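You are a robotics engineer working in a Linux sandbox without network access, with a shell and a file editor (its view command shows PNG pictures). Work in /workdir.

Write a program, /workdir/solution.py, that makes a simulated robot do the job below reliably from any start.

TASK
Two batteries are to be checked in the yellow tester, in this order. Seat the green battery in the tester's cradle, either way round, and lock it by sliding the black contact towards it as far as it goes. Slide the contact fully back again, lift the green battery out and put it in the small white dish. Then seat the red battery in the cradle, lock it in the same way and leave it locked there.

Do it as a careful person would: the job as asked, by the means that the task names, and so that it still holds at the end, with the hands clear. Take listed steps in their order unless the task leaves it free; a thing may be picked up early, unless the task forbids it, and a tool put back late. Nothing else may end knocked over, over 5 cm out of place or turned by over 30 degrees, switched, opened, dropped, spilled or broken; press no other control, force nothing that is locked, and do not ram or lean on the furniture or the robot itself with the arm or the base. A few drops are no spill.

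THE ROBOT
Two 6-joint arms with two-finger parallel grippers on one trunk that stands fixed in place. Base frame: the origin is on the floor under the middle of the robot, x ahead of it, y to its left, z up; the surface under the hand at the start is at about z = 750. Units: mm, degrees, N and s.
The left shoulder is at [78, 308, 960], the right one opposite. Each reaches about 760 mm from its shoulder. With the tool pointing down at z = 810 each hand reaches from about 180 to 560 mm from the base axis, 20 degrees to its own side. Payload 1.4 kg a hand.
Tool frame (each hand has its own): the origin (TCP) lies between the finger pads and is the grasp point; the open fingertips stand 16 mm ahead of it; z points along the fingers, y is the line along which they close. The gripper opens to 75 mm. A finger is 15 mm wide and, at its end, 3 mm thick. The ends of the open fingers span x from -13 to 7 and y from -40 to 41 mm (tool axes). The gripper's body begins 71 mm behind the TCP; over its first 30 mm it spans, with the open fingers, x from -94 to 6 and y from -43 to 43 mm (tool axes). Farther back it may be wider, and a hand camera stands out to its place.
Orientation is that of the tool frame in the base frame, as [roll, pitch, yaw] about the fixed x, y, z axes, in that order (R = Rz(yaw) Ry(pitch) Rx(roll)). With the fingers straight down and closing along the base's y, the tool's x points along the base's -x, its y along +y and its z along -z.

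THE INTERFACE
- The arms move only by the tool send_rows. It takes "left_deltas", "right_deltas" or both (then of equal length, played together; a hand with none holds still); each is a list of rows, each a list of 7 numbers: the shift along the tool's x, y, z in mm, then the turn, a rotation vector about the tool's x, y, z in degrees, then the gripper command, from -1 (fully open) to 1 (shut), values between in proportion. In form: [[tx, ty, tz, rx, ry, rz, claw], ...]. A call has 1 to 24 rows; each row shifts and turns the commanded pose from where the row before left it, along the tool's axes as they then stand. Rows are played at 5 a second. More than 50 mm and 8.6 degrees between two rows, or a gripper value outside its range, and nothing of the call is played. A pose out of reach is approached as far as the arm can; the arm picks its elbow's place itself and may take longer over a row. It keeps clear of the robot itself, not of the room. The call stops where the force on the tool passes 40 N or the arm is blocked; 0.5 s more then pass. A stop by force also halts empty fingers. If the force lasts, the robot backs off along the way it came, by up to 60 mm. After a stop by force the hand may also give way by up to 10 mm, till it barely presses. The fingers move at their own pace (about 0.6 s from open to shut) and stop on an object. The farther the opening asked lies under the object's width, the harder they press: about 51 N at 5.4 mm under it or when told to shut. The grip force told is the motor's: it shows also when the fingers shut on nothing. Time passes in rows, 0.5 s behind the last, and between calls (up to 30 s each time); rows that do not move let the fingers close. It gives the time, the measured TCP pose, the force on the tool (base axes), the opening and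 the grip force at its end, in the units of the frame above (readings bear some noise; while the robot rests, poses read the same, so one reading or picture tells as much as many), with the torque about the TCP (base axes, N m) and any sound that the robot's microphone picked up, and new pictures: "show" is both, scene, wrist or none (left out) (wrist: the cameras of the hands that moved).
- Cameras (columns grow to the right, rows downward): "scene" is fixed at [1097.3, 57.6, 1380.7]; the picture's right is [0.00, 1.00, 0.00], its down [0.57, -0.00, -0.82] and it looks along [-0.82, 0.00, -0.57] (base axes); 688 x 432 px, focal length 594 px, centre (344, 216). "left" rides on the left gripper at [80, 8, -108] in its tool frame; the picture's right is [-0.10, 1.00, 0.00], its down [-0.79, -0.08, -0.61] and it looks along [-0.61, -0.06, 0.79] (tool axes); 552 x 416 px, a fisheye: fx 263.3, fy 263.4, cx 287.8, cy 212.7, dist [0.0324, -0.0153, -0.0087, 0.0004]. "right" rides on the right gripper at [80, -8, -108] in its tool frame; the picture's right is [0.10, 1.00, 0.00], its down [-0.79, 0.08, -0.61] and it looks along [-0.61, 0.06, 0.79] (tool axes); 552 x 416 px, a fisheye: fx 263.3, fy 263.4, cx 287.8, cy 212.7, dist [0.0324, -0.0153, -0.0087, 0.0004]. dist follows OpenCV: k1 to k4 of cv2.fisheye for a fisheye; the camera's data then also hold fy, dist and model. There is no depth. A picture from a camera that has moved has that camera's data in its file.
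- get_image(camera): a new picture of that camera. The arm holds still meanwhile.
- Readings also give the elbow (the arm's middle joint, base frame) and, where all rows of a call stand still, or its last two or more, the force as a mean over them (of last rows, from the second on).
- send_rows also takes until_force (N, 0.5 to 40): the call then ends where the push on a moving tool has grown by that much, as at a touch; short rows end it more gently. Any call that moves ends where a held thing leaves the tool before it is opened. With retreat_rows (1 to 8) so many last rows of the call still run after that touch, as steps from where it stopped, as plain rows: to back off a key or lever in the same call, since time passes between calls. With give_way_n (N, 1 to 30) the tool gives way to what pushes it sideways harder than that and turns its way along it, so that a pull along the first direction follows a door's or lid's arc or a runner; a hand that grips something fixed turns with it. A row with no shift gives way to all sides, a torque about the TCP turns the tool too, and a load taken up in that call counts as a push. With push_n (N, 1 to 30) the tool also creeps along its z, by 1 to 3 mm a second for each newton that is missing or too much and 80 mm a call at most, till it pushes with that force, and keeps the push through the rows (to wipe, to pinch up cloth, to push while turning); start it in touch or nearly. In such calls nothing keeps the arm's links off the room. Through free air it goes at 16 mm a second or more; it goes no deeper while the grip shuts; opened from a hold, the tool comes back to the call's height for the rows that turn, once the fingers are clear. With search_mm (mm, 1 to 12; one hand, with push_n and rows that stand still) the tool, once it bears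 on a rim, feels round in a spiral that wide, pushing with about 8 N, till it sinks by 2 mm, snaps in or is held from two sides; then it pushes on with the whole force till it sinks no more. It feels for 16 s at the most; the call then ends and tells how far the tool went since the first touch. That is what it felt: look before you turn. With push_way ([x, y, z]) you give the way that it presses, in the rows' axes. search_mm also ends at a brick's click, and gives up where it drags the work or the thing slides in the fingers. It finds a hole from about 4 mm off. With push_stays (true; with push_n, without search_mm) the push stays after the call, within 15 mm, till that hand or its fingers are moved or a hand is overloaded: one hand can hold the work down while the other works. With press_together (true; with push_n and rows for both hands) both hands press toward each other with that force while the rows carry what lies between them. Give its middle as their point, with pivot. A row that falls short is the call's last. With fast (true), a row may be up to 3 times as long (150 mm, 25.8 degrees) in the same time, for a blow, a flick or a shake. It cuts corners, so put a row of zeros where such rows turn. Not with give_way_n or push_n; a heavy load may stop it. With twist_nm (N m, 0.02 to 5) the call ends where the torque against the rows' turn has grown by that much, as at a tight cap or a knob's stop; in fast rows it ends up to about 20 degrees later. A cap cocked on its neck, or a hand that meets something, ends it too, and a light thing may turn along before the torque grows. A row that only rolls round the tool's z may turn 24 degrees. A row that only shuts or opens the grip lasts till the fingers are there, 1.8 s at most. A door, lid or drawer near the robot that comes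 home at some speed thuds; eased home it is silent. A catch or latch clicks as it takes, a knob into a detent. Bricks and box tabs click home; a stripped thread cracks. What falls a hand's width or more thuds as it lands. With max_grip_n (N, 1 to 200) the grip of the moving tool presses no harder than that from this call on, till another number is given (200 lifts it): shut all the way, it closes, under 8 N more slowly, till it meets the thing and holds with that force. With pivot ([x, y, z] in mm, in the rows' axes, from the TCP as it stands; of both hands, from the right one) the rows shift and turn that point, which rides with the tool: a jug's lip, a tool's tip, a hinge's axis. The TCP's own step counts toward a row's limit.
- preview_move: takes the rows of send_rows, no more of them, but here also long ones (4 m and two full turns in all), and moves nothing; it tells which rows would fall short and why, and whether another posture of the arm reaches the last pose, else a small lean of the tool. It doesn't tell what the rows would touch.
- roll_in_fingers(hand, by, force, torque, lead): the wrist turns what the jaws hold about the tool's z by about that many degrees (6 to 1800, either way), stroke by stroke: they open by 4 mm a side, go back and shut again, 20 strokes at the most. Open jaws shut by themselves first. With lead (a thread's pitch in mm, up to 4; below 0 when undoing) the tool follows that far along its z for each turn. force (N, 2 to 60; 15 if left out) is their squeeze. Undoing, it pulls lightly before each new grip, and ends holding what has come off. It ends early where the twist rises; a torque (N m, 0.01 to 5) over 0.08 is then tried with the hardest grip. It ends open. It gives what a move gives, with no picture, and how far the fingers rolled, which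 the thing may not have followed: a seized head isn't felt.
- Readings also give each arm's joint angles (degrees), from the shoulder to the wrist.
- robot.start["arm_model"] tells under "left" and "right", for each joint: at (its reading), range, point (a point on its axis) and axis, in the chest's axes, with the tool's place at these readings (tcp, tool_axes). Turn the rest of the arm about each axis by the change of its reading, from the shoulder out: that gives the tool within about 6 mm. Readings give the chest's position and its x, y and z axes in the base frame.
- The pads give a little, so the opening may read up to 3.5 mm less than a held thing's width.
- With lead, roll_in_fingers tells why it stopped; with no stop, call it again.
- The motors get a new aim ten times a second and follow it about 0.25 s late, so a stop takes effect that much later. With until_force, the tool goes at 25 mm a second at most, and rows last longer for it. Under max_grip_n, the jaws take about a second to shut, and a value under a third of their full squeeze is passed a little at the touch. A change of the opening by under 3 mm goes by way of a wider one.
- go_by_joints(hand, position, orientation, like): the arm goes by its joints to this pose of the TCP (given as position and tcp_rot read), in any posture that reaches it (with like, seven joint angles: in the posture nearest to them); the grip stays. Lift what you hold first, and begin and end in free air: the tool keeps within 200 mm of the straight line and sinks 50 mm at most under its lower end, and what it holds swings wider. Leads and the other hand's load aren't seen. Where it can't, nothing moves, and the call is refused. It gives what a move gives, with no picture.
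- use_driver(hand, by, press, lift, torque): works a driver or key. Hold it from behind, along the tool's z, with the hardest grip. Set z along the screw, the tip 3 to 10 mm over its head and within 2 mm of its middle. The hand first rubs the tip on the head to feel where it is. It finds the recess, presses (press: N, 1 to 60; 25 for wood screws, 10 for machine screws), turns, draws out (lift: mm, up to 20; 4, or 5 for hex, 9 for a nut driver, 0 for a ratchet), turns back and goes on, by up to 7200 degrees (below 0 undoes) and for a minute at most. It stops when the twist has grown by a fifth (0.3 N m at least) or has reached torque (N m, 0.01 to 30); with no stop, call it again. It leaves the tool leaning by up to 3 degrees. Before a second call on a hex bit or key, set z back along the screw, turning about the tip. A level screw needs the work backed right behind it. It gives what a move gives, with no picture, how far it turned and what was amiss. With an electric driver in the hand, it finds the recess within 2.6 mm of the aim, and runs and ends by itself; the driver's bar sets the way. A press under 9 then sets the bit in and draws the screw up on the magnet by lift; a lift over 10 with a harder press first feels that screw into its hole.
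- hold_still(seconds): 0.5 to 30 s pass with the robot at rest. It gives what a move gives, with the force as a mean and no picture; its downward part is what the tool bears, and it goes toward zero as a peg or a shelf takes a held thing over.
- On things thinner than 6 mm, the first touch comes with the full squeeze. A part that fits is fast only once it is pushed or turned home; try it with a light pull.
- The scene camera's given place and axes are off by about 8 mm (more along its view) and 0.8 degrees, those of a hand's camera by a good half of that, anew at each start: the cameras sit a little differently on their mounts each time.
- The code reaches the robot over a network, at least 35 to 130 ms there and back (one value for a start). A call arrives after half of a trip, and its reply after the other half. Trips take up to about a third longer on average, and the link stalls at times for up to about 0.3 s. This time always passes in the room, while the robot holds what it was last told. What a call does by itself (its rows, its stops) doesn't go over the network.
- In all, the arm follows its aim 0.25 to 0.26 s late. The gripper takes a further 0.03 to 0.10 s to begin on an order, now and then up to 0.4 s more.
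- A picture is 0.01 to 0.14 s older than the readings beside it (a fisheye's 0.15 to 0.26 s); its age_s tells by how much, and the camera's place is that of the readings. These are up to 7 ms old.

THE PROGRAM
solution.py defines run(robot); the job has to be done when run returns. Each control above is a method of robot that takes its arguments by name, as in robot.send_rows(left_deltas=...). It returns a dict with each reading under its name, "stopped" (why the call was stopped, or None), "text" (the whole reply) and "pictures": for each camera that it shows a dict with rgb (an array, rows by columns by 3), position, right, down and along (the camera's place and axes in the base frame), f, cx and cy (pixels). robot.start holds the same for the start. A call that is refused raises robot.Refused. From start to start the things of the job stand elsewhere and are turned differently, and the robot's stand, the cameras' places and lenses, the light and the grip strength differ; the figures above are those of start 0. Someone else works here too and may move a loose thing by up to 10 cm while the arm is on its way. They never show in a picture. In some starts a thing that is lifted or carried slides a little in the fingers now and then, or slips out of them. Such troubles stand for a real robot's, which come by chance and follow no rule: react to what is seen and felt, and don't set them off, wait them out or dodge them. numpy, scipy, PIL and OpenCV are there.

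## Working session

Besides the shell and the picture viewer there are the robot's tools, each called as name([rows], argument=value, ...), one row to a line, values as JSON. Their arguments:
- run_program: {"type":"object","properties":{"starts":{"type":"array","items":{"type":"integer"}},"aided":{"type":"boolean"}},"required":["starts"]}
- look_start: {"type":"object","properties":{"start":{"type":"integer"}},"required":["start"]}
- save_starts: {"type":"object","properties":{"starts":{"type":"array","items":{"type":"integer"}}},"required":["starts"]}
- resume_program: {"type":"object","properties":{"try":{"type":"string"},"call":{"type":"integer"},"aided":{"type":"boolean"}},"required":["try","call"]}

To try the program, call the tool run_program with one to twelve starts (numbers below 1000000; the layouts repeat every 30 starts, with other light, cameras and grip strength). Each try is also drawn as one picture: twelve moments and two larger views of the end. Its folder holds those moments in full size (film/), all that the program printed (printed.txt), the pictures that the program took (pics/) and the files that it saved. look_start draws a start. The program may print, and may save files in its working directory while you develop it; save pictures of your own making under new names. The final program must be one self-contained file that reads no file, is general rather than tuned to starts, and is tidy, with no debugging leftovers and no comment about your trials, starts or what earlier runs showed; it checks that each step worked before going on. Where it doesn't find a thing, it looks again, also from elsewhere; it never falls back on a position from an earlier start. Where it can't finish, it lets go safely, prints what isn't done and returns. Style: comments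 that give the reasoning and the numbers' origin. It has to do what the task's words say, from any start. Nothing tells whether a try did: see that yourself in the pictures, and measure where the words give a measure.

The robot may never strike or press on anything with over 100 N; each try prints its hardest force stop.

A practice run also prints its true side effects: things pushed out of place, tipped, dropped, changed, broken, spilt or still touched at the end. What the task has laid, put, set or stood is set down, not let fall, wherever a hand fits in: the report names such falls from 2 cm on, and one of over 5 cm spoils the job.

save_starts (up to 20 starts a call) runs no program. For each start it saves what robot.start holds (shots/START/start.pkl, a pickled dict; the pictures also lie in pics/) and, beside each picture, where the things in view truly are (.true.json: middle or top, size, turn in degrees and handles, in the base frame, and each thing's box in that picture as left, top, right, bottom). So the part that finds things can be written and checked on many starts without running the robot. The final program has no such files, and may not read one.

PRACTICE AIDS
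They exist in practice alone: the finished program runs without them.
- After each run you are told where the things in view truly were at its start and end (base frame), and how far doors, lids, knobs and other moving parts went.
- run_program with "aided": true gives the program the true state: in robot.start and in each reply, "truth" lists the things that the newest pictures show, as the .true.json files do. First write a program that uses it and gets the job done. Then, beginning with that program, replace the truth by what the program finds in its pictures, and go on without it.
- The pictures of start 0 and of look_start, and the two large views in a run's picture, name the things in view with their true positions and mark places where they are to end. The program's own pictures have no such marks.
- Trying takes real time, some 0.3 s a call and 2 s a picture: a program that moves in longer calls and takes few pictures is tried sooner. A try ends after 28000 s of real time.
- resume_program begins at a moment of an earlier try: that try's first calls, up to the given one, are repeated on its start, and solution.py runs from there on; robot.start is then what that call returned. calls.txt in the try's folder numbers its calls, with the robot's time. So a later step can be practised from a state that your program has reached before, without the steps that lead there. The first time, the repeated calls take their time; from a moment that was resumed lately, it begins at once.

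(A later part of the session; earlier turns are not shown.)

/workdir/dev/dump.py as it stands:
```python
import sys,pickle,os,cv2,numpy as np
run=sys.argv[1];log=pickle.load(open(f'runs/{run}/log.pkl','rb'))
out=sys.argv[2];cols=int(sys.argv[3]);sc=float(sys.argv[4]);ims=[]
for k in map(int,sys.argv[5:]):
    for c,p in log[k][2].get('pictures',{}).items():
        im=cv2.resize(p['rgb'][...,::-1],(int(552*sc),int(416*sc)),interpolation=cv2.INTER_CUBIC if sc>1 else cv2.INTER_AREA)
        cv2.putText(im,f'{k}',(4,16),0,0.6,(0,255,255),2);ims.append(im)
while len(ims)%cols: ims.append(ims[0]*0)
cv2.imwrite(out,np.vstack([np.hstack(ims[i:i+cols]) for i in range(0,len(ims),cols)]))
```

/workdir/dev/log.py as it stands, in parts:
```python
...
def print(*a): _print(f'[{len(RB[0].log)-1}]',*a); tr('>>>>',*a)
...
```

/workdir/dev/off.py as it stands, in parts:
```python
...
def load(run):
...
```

```bash
cd /workdir; for s in 12 25 17; do echo "#### $s"; awk '/== put_in_dish/{f=1} f' runs/007_start$s/trace.txt | head -48 | cut -c1-140 | grep -v battery_patches; done; python dev/dump.py 007_start12 /tmp/m.png 3 1 78 80 88
```

```text
#### 12
 67 == put_in_dish ['green']
 67 == pick_up ['green']
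 68     r to [470.6  55.4 807.6] err [ 0.9 -0.4  1.3] rot [ 0.4  0.1 -0.4] w 30.0 t 102.7 
 68   posture yaw -88 pitch 20 roll 0 q [ 39.  60.  49.  55.  74. -51.]
 69 fit_tester [466.1  60.1 762.9] yaw 1.3 dip 0.1 sup 0.95 seen 0.95
 69   tip in T [ 5.2 -5.5 46. ] err -4.86 [-1.6  2.5 -0. ]
 69 fit_battery [465.5  70.5 769.6] yaw 91.2 dip -0.2 sup 0.89 seen 1.0
 69 cap_first (array([465.5,  70.5, 769.6]), 91)
 70     r to [465.5  70.5 807.6] err [ 0.6 -0.3  2.3] rot [0.4 0.  0. ] w 30.0 t 115.4 
 70   posture yaw -89 pitch 20 roll 0 q [ 41.  62.  45.  57.  75. -49.]
 71 fit_tester [466.9  61.4 765. ] yaw 1.3 dip 0.1 sup 0.95 seen 1.0
 71   tip in T [-0.6  8.8 45. ] err -5.81 [-1.5  2.4 -0. ]
 71 fit_battery [466.3  70.  770.9] yaw 91.5 dip -0.2 sup 0.85 seen 1.0
 71 cap_first (array([466.3,  70. , 770.9]), 91)
 71 == grip_battery ['green', 21, 768.5]
 72     r to [466.3  70.  790.5] err [-0.4  0.1  0.6] rot [0.1 0.1 0.1] w 21.1 t 117.3 
 73     r to [466.3  70.  760.5] err [-0.6  0.4 10.4] rot [0.1 0.  0.1] w 21.1 t 120.1 
 75 fit_battery [466.7  70.5 770.9] yaw 91.8 dip -0.0 sup 0.72 seen 1.0
 77     r to [465.9  70.4 797.6] err [-0.  -0.7 -2.6] rot [-0.2  0.2 -0. ] w 12.9 t 124.2 
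 78     r to [ 542.  -230.   797.6] err [-0.3  0.6  0.2] rot [-0.  -0.4  0.3] w 12.9 t 129.8 
 78   posture yaw -120 pitch 10 roll 0 q [  9.  52.  66.  53.  81. -51.]
 79 fit_dish [ 544.7 -232.1  746.2] yaw 61.5 dip 0.3 sup 0.82 seen 0.91
 79 fit_battery [ 541.6 -229.4  794.6] yaw 59.6 dip 10.8 sup 0.81 seen 0.59
 79   held [0.7 0.1 3.2] [-0.93, -0.01, 0.36]
 80     r to [ 544.9 -232.   770.2] err [-1.1  1.2  0.4] rot [0.  0.1 0.3] w 12.9 t 131.8 
 81 fit_dish [ 544.8 -230.9  746. ] yaw 61.5 dip 0.3 sup 0.94 seen 0.84
 81 fit_battery [ 544.  -230.7  767.1] yaw 59.0 dip 10.8 sup 0.78 seen 0.59
 81   held [ 0.4 -0.1  3.5] [-0.93, -0.02, 0.35]
 82     r to [ 544.6 -231.   740.5] err [ 1.2  0.3 18.7] rot [ 0.1 -0.1 -0.3] w 12.5 t 134.8 
 83 >>>> put the green battery in the dish: the battery did not go down into the dish
 83 == recover []
 85     r to [ 546.9 -229.1  797.6] err [ 0.1 -0.2 -2.5] rot [ 0.   0.2 -0.1] w 12.5 t 138.5 
 85 == put_in_dish ['green']
 86     r to [ 544.8 -230.8  797.6] err [-1.6 -1.1 -0.7] rot [-0.1  0.2 -0.3] w 12.5 t 141.0 
 86   posture yaw -119 pitch 10 roll 0 q [  9.  53.  64.  55.  81. -52.]
 87 fit_dish [ 544.8 -231.9  747. ] yaw 61.4 dip 0.3 sup 0.78 seen 0.91
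 87 find_dish (array([ 544., -234.,  750.]), 60)
 87 fit_dish [ 544.8 -231.9  747. ] yaw 61.4 dip 0.3 sup 0.82 seen 0.91
 87 fit_battery [ 543.3 -231.7  793.3] yaw 60.7 dip 10.2 sup 0.81 seen 0.59
 87   held [0.3 0.1 3.5] [-0.94, -0.01, 0.34]
 88     r to [ 544.7 -232.2  771. ] err [0.5 0.8 1.4] rot [ 0.2 -0.1  0.2] w 12.9 t 145.4 
 89 fit_dish [ 545.3 -230.9  745.6] yaw 61.4 dip 0.2 sup 0.89 seen 0.84
 89 fit_battery [ 545.6 -231.   768.6] yaw 60.9 dip 9.5 sup 0.82 seen 0.61
 89   held [ 0.1 -0.1  3.9] [-0.94, -0.01, 0.34]
 90     r to [ 545.  -231.4  740.1] err [ 1.7  2.1 19. ] rot [ 0.1 -0.4 -0.1] w 12.9 t 148.6 
 91 >>>> put the green battery in the dish: the battery did not go down into the dish
#### 25
 74 == put_in_dish ['green']
 74 == pick_up ['green']
 75     r to [471.7 -43.6 807.6] err [ 0.2 -1.   0.1] rot [ 0.2 -0.1 -0.2] w 30.0 t 115.9 
 75   posture yaw -89 pitch 10 roll 0 q [ 33.  45.  75.  47.  82. -58.]
 76 fit_tester [473.2 -29.3 762.1] yaw -0.6 dip 0.1 sup 0.94 seen 0.92
 76   tip in T [ -1.3 -15.5  45.5] err -5.64 [-3.7  6.5  0. ]
 76 fit_battery [474.5 -21.1 770.6] yaw 89.4 dip -0.0 sup 0.89 seen 1.0
 76 cap_first (array([474.5, -21.1, 770.6]), 89)
 77     r to [474.5 -21.1 807.6] err [ 1.  -0.8  0.6] rot [ 0.1 -0.1 -0.1] w 30.0 t 127.0 
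 77   posture yaw -91 pitch 10 roll 0 q [ 35.  49.  68.  49.  83. -54.]
 78 fit_tester [473.1 -27.4 763.7] yaw -0.7 dip 0.1 sup 0.93 seen 0.94
 78   tip in T [ 2.3  5.6 44.5] err -5.39 [-3.7  6.4  0. ]
 78 fit_battery [474.6 -20.1 771.6] yaw 89.5 dip -0.2 sup 0.91 seen 1.0
 78 cap_first (array([474.6, -20.1, 771.6]), 89)
 78 == grip_battery ['green', 21, 768.5]
 79     r to [474.6 -20.1 790.5] err [ 0.  -0.  -0.4] rot [-0.   0.1 -0.1] w 21.0 t 128.9 
 80     r to [474.6 -20.1 760.5] err [0.5 0.1 8.3] rot [-0.1 -0.1 -0. ] w 21.0 t 131.7 
 82 fit_battery [474.6 -20.5 771.1] yaw 89.7 dip -0.2 sup 0.83 seen 1.0
 84     r to [475.2 -21.  797.6] err [-0.8 -0.5 -1.1] rot [-0.2  0.1  0. ] w 12.8 t 136.0 
 85     r to [ 528.  -244.   797.6] err [-0.9  1.3  0.7] rot [ 0.  -0.2  0.3] w 12.8 t 139.9 
 85   posture yaw -105 pitch 10 roll 0 q [  7.  44.  81.  45.  78. -67.]
 86 fit_dish [ 532.2 -236.4  749.4] yaw 32.9 dip -0.3 sup 0.9 seen 0.88
 86 fit_battery [ 527.4 -241.9  798.7] yaw 75.2 dip -0.7 sup 0.88 seen 0.57
 86   held [-0.9 -0.1 -0.3] [-0.99, -0.0, 0.16]
 87     r to [ 531.9 -237.2  773.4] err [ 0.5 -1.6 -0.8] rot [-0.  -0.1  0. ] w 12.8 t 142.1 
 88 fit_dish [ 531.7 -232.   748.7] yaw 33.1 dip -0.4 sup 0.84 seen 0.79
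 88 fit_battery [ 532.7 -238.   772.9] yaw 74.8 dip -0.9 sup 0.85 seen 0.57
 88   held [-0.9 -0.1 -0.2] [-0.99, -0.0, 0.16]
 89     r to [ 531.4 -232.9  743.2] err [ 0.5 -4.  16. ] rot [-1.  -0.1 -0.8] w 12.8 t 145.2 
 90 >>>> put the green battery in the dish: the battery did not go down into the dish
 90 == recover []
 92     r to [ 531.7 -238.4  797.6] err [-0.3  0.4 -1.1] rot [-0.1  0.1  0. ] w 12.8 t 149.1 
 92 == put_in_dish ['green']
 93     r to [ 531.7 -232.   797.6] err [-0.1 -1.1  0.7] rot [-0.3  0.  -0.2] w 12.8 t 150.7 
 93   posture yaw -102 pitch 10 roll 0 q [  8.  45.  78.  47.  78. -69.]
 94 fit_dish [ 532.6 -232.7  750.7] yaw 32.9 dip -0.4 sup 0.92 seen 0.88
 94 fit_battery [ 531.9 -232.1  798.6] yaw 77.7 dip -0.2 sup 0.88 seen 0.57
 94   held [-1.1 -0.1 -0.1] [-0.99, -0.0, 0.16]
 95     r to [ 532.3 -233.7  774.7] err [ 0.  -0.9  0.1] rot [ 0.   0.2 -0.2] w 12.8 t 152.6 
 96 fit_dish [ 532.3 -234.2  749.6] yaw 32.6 dip -0.1 sup 0.78 seen 0.82
 96 find_dish (array([ 532., -234.,  750.]), 30)
 96 fit_dish [ 532.3 -234.3  749.7] yaw 32.6 dip -0.1 sup 0.8 seen 0.82
 96 fit_battery [ 532.6 -233.6  774.9] yaw 77.6 dip -0.9 sup 0.88 seen 0.57
 96   held [-1.2 -0.1  0. ] [-0.99, -0.01, 0.16]
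 97     r to [ 531.9 -235.4  744.2] err [-0.7  0.1 15.6] rot [ 0.1  0.  -0.1] w 12.8 t 158.2 
 98 >>>> put the green battery in the dish: the battery did not go down into the dish
#### 17
 71 == put_in_dish ['green']
 71 == pick_up ['green']
 72     r to [423.1 -46.4 807.6] err [-0.  -0.9  0. ] rot [-0.1  0.2  0.1] w 30.0 t 101.7 
 72   posture yaw -89 pitch 10 roll 0 q [ 37.  44.  78.  52.  85. -53.]
 73 fit_tester [425.8 -43.9 764.3] yaw 3.0 dip -0.0 sup 0.92 seen 0.84
 73   tip in T [-2.9 -3.4 43.3] err -2.31 [ 2.6  1.7 -0. ]
 73 fit_battery [427.2 -34.9 769.2] yaw 92.7 dip 0.2 sup 0.96 seen 1.0
 73 cap_first (array([427.2, -34.9, 769.2]), 93)
 74     r to [427.2 -34.9 807.6] err [ 0.1 -1.  -0.6] rot [-0.1  0.1 -0. ] w 30.0 t 113.8 
 74   posture yaw -87 pitch 10 roll 0 q [ 38.  47.  74.  54.  85. -54.]
 75 fit_tester [426.8 -43.5 763.6] yaw 3.1 dip 0.0 sup 0.94 seen 0.89
 75   tip in T [ 0.9  7.6 43.4] err -1.95 [ 2.6  1.6 -0. ]
 75 fit_battery [428.1 -35.  769.8] yaw 93.4 dip 0.1 sup 0.96 seen 1.0
 75 cap_first (array([428.1, -35. , 769.8]), 93)
 75 == grip_battery ['green', 21, 768.5]
 76     r to [428.1 -35.  790.5] err [-1.4 -0.5 -3. ] rot [-0.   0.2  0.1] w 21.1 t 115.7 
 77     r to [428.1 -35.  790.5] err [ 0.6 -1.8 -0.2] rot [-0.4 -0.  -0.2] w 21.1 t 117.0 
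 78     r to [428.1 -35.  760.5] err [-1.   0.2  9.7] rot [-0.   0.1  0.3] w 21.1 t 119.8 
 80 fit_battery [427.6 -35.3 770.9] yaw 93.2 dip -0.0 sup 0.93 seen 1.0
 82     r to [427.1 -34.9 797.6] err [-0.1 -0.8  0.1] rot [-0.2  0.1  0. ] w 12.9 t 123.8 
 83     r to [ 496.  -346.   797.6] err [ 0.3  2.3 -2.3] rot [-0.1  0.1 -0.2] w 12.9 t 128.8 
 83   posture yaw -90 pitch 10 roll 0 q [ -3.  42.  84.  52.  83. -93.]
 84 fit_dish [ 509.7 -338.9  746.5] yaw 3.3 dip 0.3 sup 0.82 seen 0.89
 84 fit_battery [ 496.4 -344.   795.3] yaw 89.3 dip 0.5 sup 0.89 seen 0.61
 84   held [ 0.3 -0.2 -0.1] [-0.98, -0.01, 0.18]
 85     r to [ 509.5 -338.6  770.5] err [ 0.1 -0.8 -0.2] rot [ 0.4  0.2 -0.1] w 12.9 t 130.8 
 86 fit_dish [ 511.8 -336.3  746.4] yaw 3.7 dip 0.3 sup 0.84 seen 0.79
 86 fit_battery [ 509.9 -339.6  770.2] yaw 89.1 dip -0.2 sup 0.89 seen 0.61
 86   held [ 0.2 -0.2 -0. ] [-0.98, -0.01, 0.18]
 87     r to [ 511.6 -336.   740.9] err [-1.5 -2.3 14.6] rot [-0.4 -0.  -0.6] w 12.9 t 133.9 
 88 == release [24]
 90     r to [ 510.5 -338.4  797.6] err [-0.6 -0.6 -0.1] rot [ 0.   0.  -0.1] w 23.9 t 138.2 
 91 fit_dish [ 511.  -338.4  748.3] yaw 3.6 dip 0.1 sup 0.86 seen 0.88
 91 fit_battery [ 507.6 -339.7  756.5] yaw 89.2 dip 0.6 sup 0.96 seen 1.0
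 91 cap_first (array([ 507.4, -351.6,  756.6]), -91)
 91 >>>> put the green battery in the dish: the green battery does not lie in the dish
 91 == recover []
 92 == put_in_dish ['green']
 92 == pick_up ['green']
 93     r to [ 507.4 -351.6  807.6] err [0.5 1.  1.3] rot [ 0.1 -0.5  0.2] w 30.0 t 150.8 
 93   posture yaw -91 pitch 10 roll -1 q [ -4.  43.  79.  56.  82. -93.]
 94 fit_battery [ 507.4 -342.   757.7] yaw 89.0 dip 0.3 sup 0.91 seen 1.0
 94 cap_first (array([ 507.4, -342. ,  757.7]), 89)
 94 == grip_battery ['green', 30, 752.5]Traceback (most recent call last):
  File "/workdir/dev/dump.py", line 9, in <module>
    cv2.imwrite(out,np.vstack([np.hstack(ims[i:i+cols]) for i in range(0,len(ims),cols)]))
                    ~~~~~~~~~^^^^^^^^^^^^^^^^^^^^^^^^^^^^^^^^^^^^^^^^^^^^^^^^^^^^^^^^^^^^
    return _nx.concatenate(arrs, 0, dtype=dtype, casting=casting)
           ~~~~~~~~~~~~~~~^^^^^^^^^^^^^^^^^^^^^^^^^^^^^^^^^^^^^^^
ValueError: need at least one array to concatenate
```

```bash
cd /workdir; awk '/== slide \[0\]/{f=1} /== put_in/{f=0} f' runs/007_start12/trace.txt | cut -c1-140 | grep -v "fit_tester x"; python dev/dump.py 007_start12 /tmp/m.png 3 1 71 75 79 ; python dev/dump.py 007_start25 /tmp/m2.png 3 1 86 88 96
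```

```text
 48 == slide [0]
 49     r to [470.4  38.  797.6] err [ 1.1  0.5 -0.5] rot [ 0.   0.1 -0.2] w 30.0 t 72.2 
 49   posture yaw -89 pitch 20 roll 0 q [ 38.  58.  55.  52.  74. -51.]
 50 fit_tester [471.4  61.3 763.5] yaw 0.6 dip -0.0 sup 0.91 seen 0.87
 50   tip in T [ -0.2 -22.8  33.6] err -5.98 [-1.5  2.3 -0. ]
 50 slider_travel 16.56
 51     r to [471.7  38.1 796. ] err [-0.1 -0.7  0.4] rot [-0.   0.1 -0.1] w 30.0 t 73.4 
 52 fit_tester [471.5  61.  763.8] yaw 0.7 dip -0.0 sup 0.9 seen 0.85
 52   tip in T [ -0.2 -23.6  32.6] err -5.8 [-1.5  2.3 -0. ]
 53     r to [471.7  37.8 778. ] err [-1.4  0.1 -1.5] rot [-0.1 -0.1  0.3] w 30.0 t 75.2 
 54 fit_tester [469.3  62.  762.2] yaw 0.9 dip 0.1 sup 0.89 seen 0.66
 54   tip in T [  0.7 -24.1  14.3] err -4.02 [-1.4  2.3 -0. ]
 57     r to [470.8  37.8 770.1] err [ 0.4 -0.1  7.7] rot [ 0.1  0.  -0. ] w 14.0 t 79.0 
 58     r to [471.1  19.3 770.1] err [1.  4.3 8.4] rot [ 1.1 -0.2 -0.1] w 14.0 t 81.2 
 59 fit_tester [471.7  60.4 765.9] yaw 0.4 dip -0.1 sup 0.92 seen 0.7
 59   tip in T [  0.1 -36.8  12.8] err -5.68 [-1.7  2.4 -0. ]
 59 slider_travel 4.43
 60     r to [471.1  10.8 768.4] err [0.9 8.1 8.7] rot [ 1.7 -0.3  0.1] w 14.0 t 82.9 
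 61 fit_tester [471.5  59.6 764.5] yaw 0.6 dip -0.1 sup 0.92 seen 0.67
 61   tip in T [  0.1 -40.5  12.8] err -6.0 [-2.   2.5 -0. ]
 61 slider_travel 0.38
 62     r to [471.1   6.5 768.1] err [ 0.7 11.6  8.9] rot [ 2.2 -0.5  0.4] w 14.0 t 84.4 
 63 fit_tester [471.3  58.7 764.5] yaw 0.7 dip -0.2 sup 0.88 seen 0.67
 63   tip in T [  0.1 -40.6  12.8] err -6.25 [-2.3  2.7 -0. ]
 63 slider_travel 0.41
 66     r to [471.9  19.2 797.6] err [0.9 0.6 0.5] rot [-0.   0.1  0. ] w 30.0 t 88.4 
 67 fit_tester [467.9  58.5 763.5] yaw 1.2 dip 0.1 sup 0.91 seen 0.69
 67   tip in T [  4.  -39.   34.4] err -5.99 [-1.9  2.6 -0. ]
 67 slider_travel 0.88
```

View /tmp/m.png

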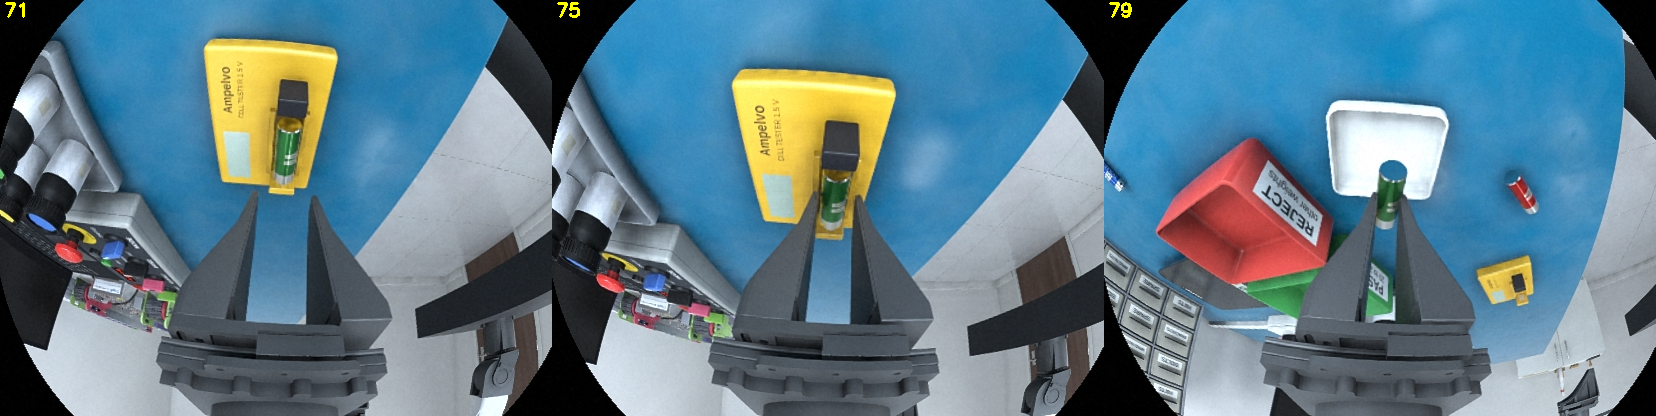

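View /tmp/m2.png

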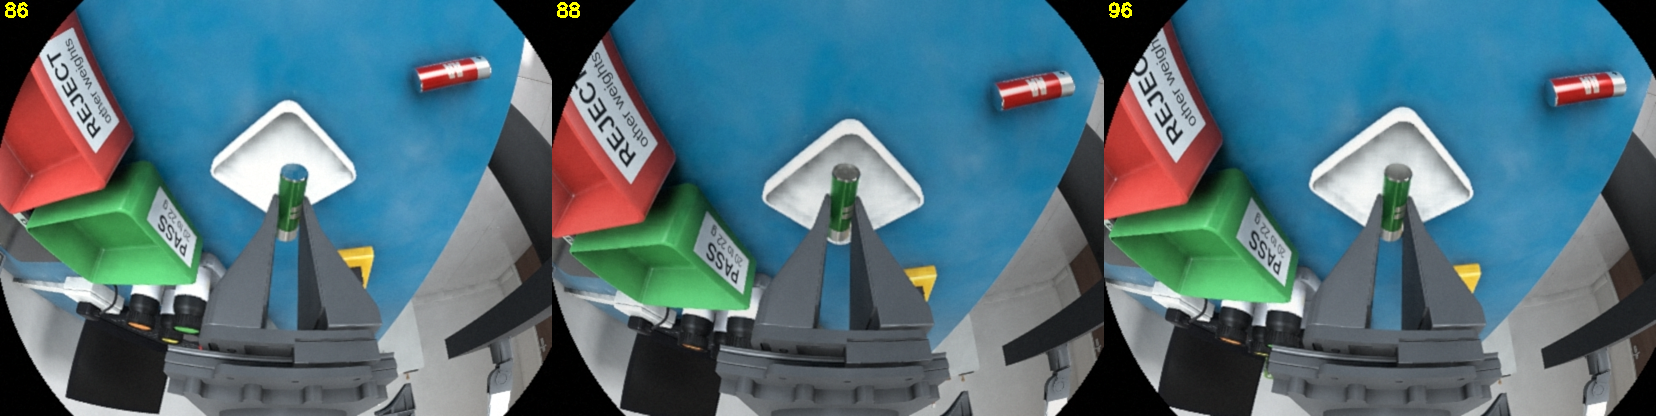

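```bash
cd /workdir; cat > dev/tru.py <<'E'
import sys,pickle,numpy as np
for run in sys.argv[1:]:
    log=pickle.load(open(f'runs/{run}/log.pkl','rb'));last={};out=[]
    for k,(n,a,o) in enumerate(log):
        T=o.get('truth') or []
        for t in T:
            if t['name'] in('tester cradle','white weighing dish'):
                p=np.array([*(t.get('centre') or t['top']),t['yaw']],float)
                if t['name'] not in last or np.abs(p-last[t['name']]).max()>2.5:
                    out.append(f"{k}:{t['name'].split()[-1]}{p.astype(int).tolist()}");last[t['name']]=p
            if t['name']=='aa battery' and t['centre'][0]<620 and k==0: out.append(f"0:b{t['centre']}")
    print(run,*out)
E
python dev/tru.py 007_start{1,4,12,22,25,17}; awk '/== slide \[0\]/{exit} 1' runs/007_start12/trace.txt | cut -c1-130 | grep -v -e patches -e cap_first| tail -62
```

```text
007_start1 0:b[411.0, 70.0, 757.0] 0:cradle[371, -47, 764, -90] 0:dish[438, -221, 757, 68] 0:b[311.0, -90.0, 757.0]
007_start4 0:b[524.0, -7.0, 757.0] 0:cradle[421, -47, 764, -90] 0:dish[508, -338, 757, 91] 0:b[326.0, -144.0, 757.0]
007_start12 0:b[555.0, 117.0, 757.0] 0:cradle[471, 53, 764, -90] 0:dish[542, -233, 757, 150] 0:b[453.0, -150.0, 757.0] 62:cradle[470, 51, 767, -90] 65:cradle[468, 50, 764, -90] 78:cradle[468, 36, 764, -87] 106:dish[545, -232, 757, 150] 142:dish[548, -231, 757, 149]
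007_start22 0:b[417.0, 242.0, 757.0] 0:cradle[371, 53, 764, -90] 0:dish[423, -205, 757, -172] 0:b[274.0, -28.0, 757.0]
007_start25 0:b[533.0, 93.0, 757.0] 0:cradle[471, -47, 764, -90] 0:dish[525, -235, 757, 32] 0:b[415.0, -297.0, 757.0]
007_start17 0:b[520.0, 4.0, 757.0] 0:cradle[421, -47, 764, -90] 0:dish[511, -339, 757, 1] 0:b[353.0, -134.0, 757.0] 100:dish[514, -340, 757, 1]
  9     l to [554.7 120.  742. ] err [-0.2  0.6  9.1] rot [ 0.  -0.1  0.3] w 29.6 t 23.4 
 11 fit_battery [553.6 118.8 755.7] yaw 102.4 dip -0.3 sup 0.78 seen 1.0
 13     l to [554.  120.  797.6] err [-0.7  0.5 -2. ] rot [0.2 0.  0. ] w 13.3 t 27.8 
 14     l to [470.1  51.7 797.6] err [ 0.5  1.  -2.5] rot [ 0.2 -0.2 -0.1] w 13.3 t 29.8 
 14   posture yaw 92 pitch 10 roll 0 q [ 32.  55.  61.  59.  81. -55.]
 15 fit_tester [468.9  51.6 764.1] yaw 2.5 dip -0.0 sup 0.92 seen 0.87
 15   tip in T [ 1.8  1.  31. ] err -1.16 [ 0.3 -1.  -0. ]
 15 fit_battery [470.7  51.6 798.4] yaw 92.2 dip -0.1 sup 0.85 seen 0.28
 15   held [-1.7 -0.  -3.2] [0.99, 0.0, -0.17]
 16     l to [468.9  52.7 791. ] err [0.9 1.5 0.8] rot [ 0.4 -0.   0.2] w 13.3 t 30.9 
 17 fit_tester [469.6  52.5 763.8] yaw 2.6 dip -0.1 sup 0.95 seen 0.86
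 17   tip in T [ 0.3  1.7 27.9] err -1.0 [ 0.4 -0.9 -0. ]
 17 fit_battery [469.8  53.1 795.3] yaw 92.6 dip -0.3 sup 0.85 seen 0.28
 17   held [-1.7 -0.1 -3.1] [0.99, 0.0, -0.17]
 18     l to [469.5  53.7 778. ] err [-0.5  1.3 -0.8] rot [ 0.4  0.1 -0. ] w 13.3 t 32.5 
 19 fit_tester [469.   53.7 761.5] yaw 2.7 dip -0.0 sup 0.92 seen 0.83
 19   tip in T [ 0.1  1.4 15.7] err 1.45 [ 0.4 -0.9 -0. ]
 19 fit_battery [469.   52.8 783.4] yaw 92.3 dip 4.2 sup 0.86 seen 0.3
 19   held [-2.8 -0.1 -3.3] [1.0, 0.0, -0.09]
 20     l to [469.1  55.8 760.5] err [ 0.  -0.4 10.6] rot [ 0.  -0.1  0. ] w 13.3 t 34.9 
 22 fit_tester [469.8  52.9 766. ] yaw 2.7 dip -0.1 sup 0.96 seen 0.81
 22   tip in T [-1.   1.7  6.3] err -0.55 [ 0.4 -0.8 -0. ]
 22 fit_battery [468.7  51.8 774.3] yaw 92.6 dip 6.9 sup 0.79 seen 0.3
 22   held [-3.4 -0.2 -3.5] [1.0, -0.0, -0.05]
 22 == release [22]
 24     l to [468.7  53.8 797.6] err [-0.4  0.7 -0.7] rot [ 0.1  0.2 -0. ] w 22.2 t 39.0 
 25 fit_tester [471.1  53.9 765.5] yaw 2.8 dip -0.0 sup 0.93 seen 0.87
 25   tip in T [-2.7  0.7 31.5] err -2.0 [ 0.4 -0.8 -0. ]
 25 fit_battery [470.6  55.4 771.9] yaw 92.0 dip 0.3 sup 0.83 seen 1.0
 25 fit_battery [470.6  55.6 772.2] yaw 92.1 dip 0.4 sup 0.8 seen 1.0
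 25 == slide [16.0]
 26     l to [468.3  54.5 840. ] err [-0.4 -1.  -0.2] rot [-0.3  0.2 -0. ] w 22.2 t 41.9 
 27     l to [300. 420. 900.] err [-0.4 -1.7 -0.6] rot [-0.3  0.1  0. ] w 22.2 t 47.1 
 29     r to [471.   53.9 864. ] err [ 0.5 -0.3  1.7] rot [-0.2 -0.1 -0.2] w 74.9 t 53.8 
 29   posture yaw -87 pitch 35 roll 0 q [ 35.  51.  56.  52.  61. -53.]
 31 fit_tester [474.2  65.7 769.8] yaw 1.4 dip -2.6 sup 0.96 seen 1.0
 31 fit_tester [502.4  60.4 770.8] yaw -178.6 dip 2.5 sup 0.68 seen 1.0
 31   tip in T [ 1.3 -9.7 96.2] err -5.46 [-1.4  2.5  0. ]
 32     r to [470.6  38.3 797.6] err [0.9 1.1 2. ] rot [ 0.3  0.1 -0.1] w 30.4 t 56.0 
 32   posture yaw -89 pitch 20 roll 0 q [ 38.  57.  55.  52.  74. -52.]
 33 fit_tester [470.1  63.8 763.4] yaw 1.4 dip 0.1 sup 0.89 seen 0.84
 33   tip in T [  0.8 -24.4  36.2] err -4.86 [-1.4  2.5 -0. ]
 33 slider_travel 0.43
 34     r to [471.1  24.5 796. ] err [-0.9  1.5 -0.8] rot [0.2 0.2 0.1] w 30.4 t 57.8 
 35 fit_tester [471.6  61.4 764.3] yaw 1.3 dip 0.1 sup 0.92 seen 0.81
 35   tip in T [ -2.2 -35.3  30.9] err -5.16 [-1.5  2.4 -0. ]
 36     r to [472.5  22.  778. ] err [-0.8  1.1  0.1] rot [-0.1 -0.   0.1] w 30.4 t 59.3 
 37 fit_tester [471.4  61.8 763.2] yaw 1.3 dip 0.0 sup 0.92 seen 0.62
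 37   tip in T [ -0.6 -38.6  14.8] err -4.38 [-1.4  2.3 -0. ]
 40     r to [472.4  23.4 770.5] err [-0.1  0.5  7.5] rot [0.1 0.  0. ] w 14.0 t 63.2 
 41     r to [472.   40.9 770.5] err [-1.1  0.5  7.9] rot [ 0.1  0.1 -0.3] w 14.0 t 65.1 
 42 fit_tester [470.4  63.9 764.1] yaw 0.9 dip 0.1 sup 0.95 seen 0.78
 42   tip in T [  0.2 -22.5  14.4] err -4.45 [-1.3  2.3 -0. ]
 42 slider_travel 16.85
 43     r to [472.   44.9 770.5] err [-1.3 -2.6  8. ] rot [-0.1  0.4 -0.3] w 14.0 t 66.6 
 44 fit_tester [470.1  64.8 764. ] yaw 0.9 dip 0.1 sup 0.95 seen 0.78
 44   tip in T [  0.2 -22.5  14.4] err -4.49 [-1.3  2.2 -0. ]
 44 slider_travel 16.89
 47     r to [470.9  41.5 797.6] err [ 0.5 -0.5 -0.8] rot [ 0.  -0.2  0. ] w 30.0 t 70.6 
 48 fit_tester [470.1  63.1 766.1] yaw 0.9 dip -0.1 sup 0.92 seen 0.78
 48   tip in T [  1.1 -22.   30.8] err -6.49 [-1.4  2.3 -0. ]
 48 slider_travel 16.41
```

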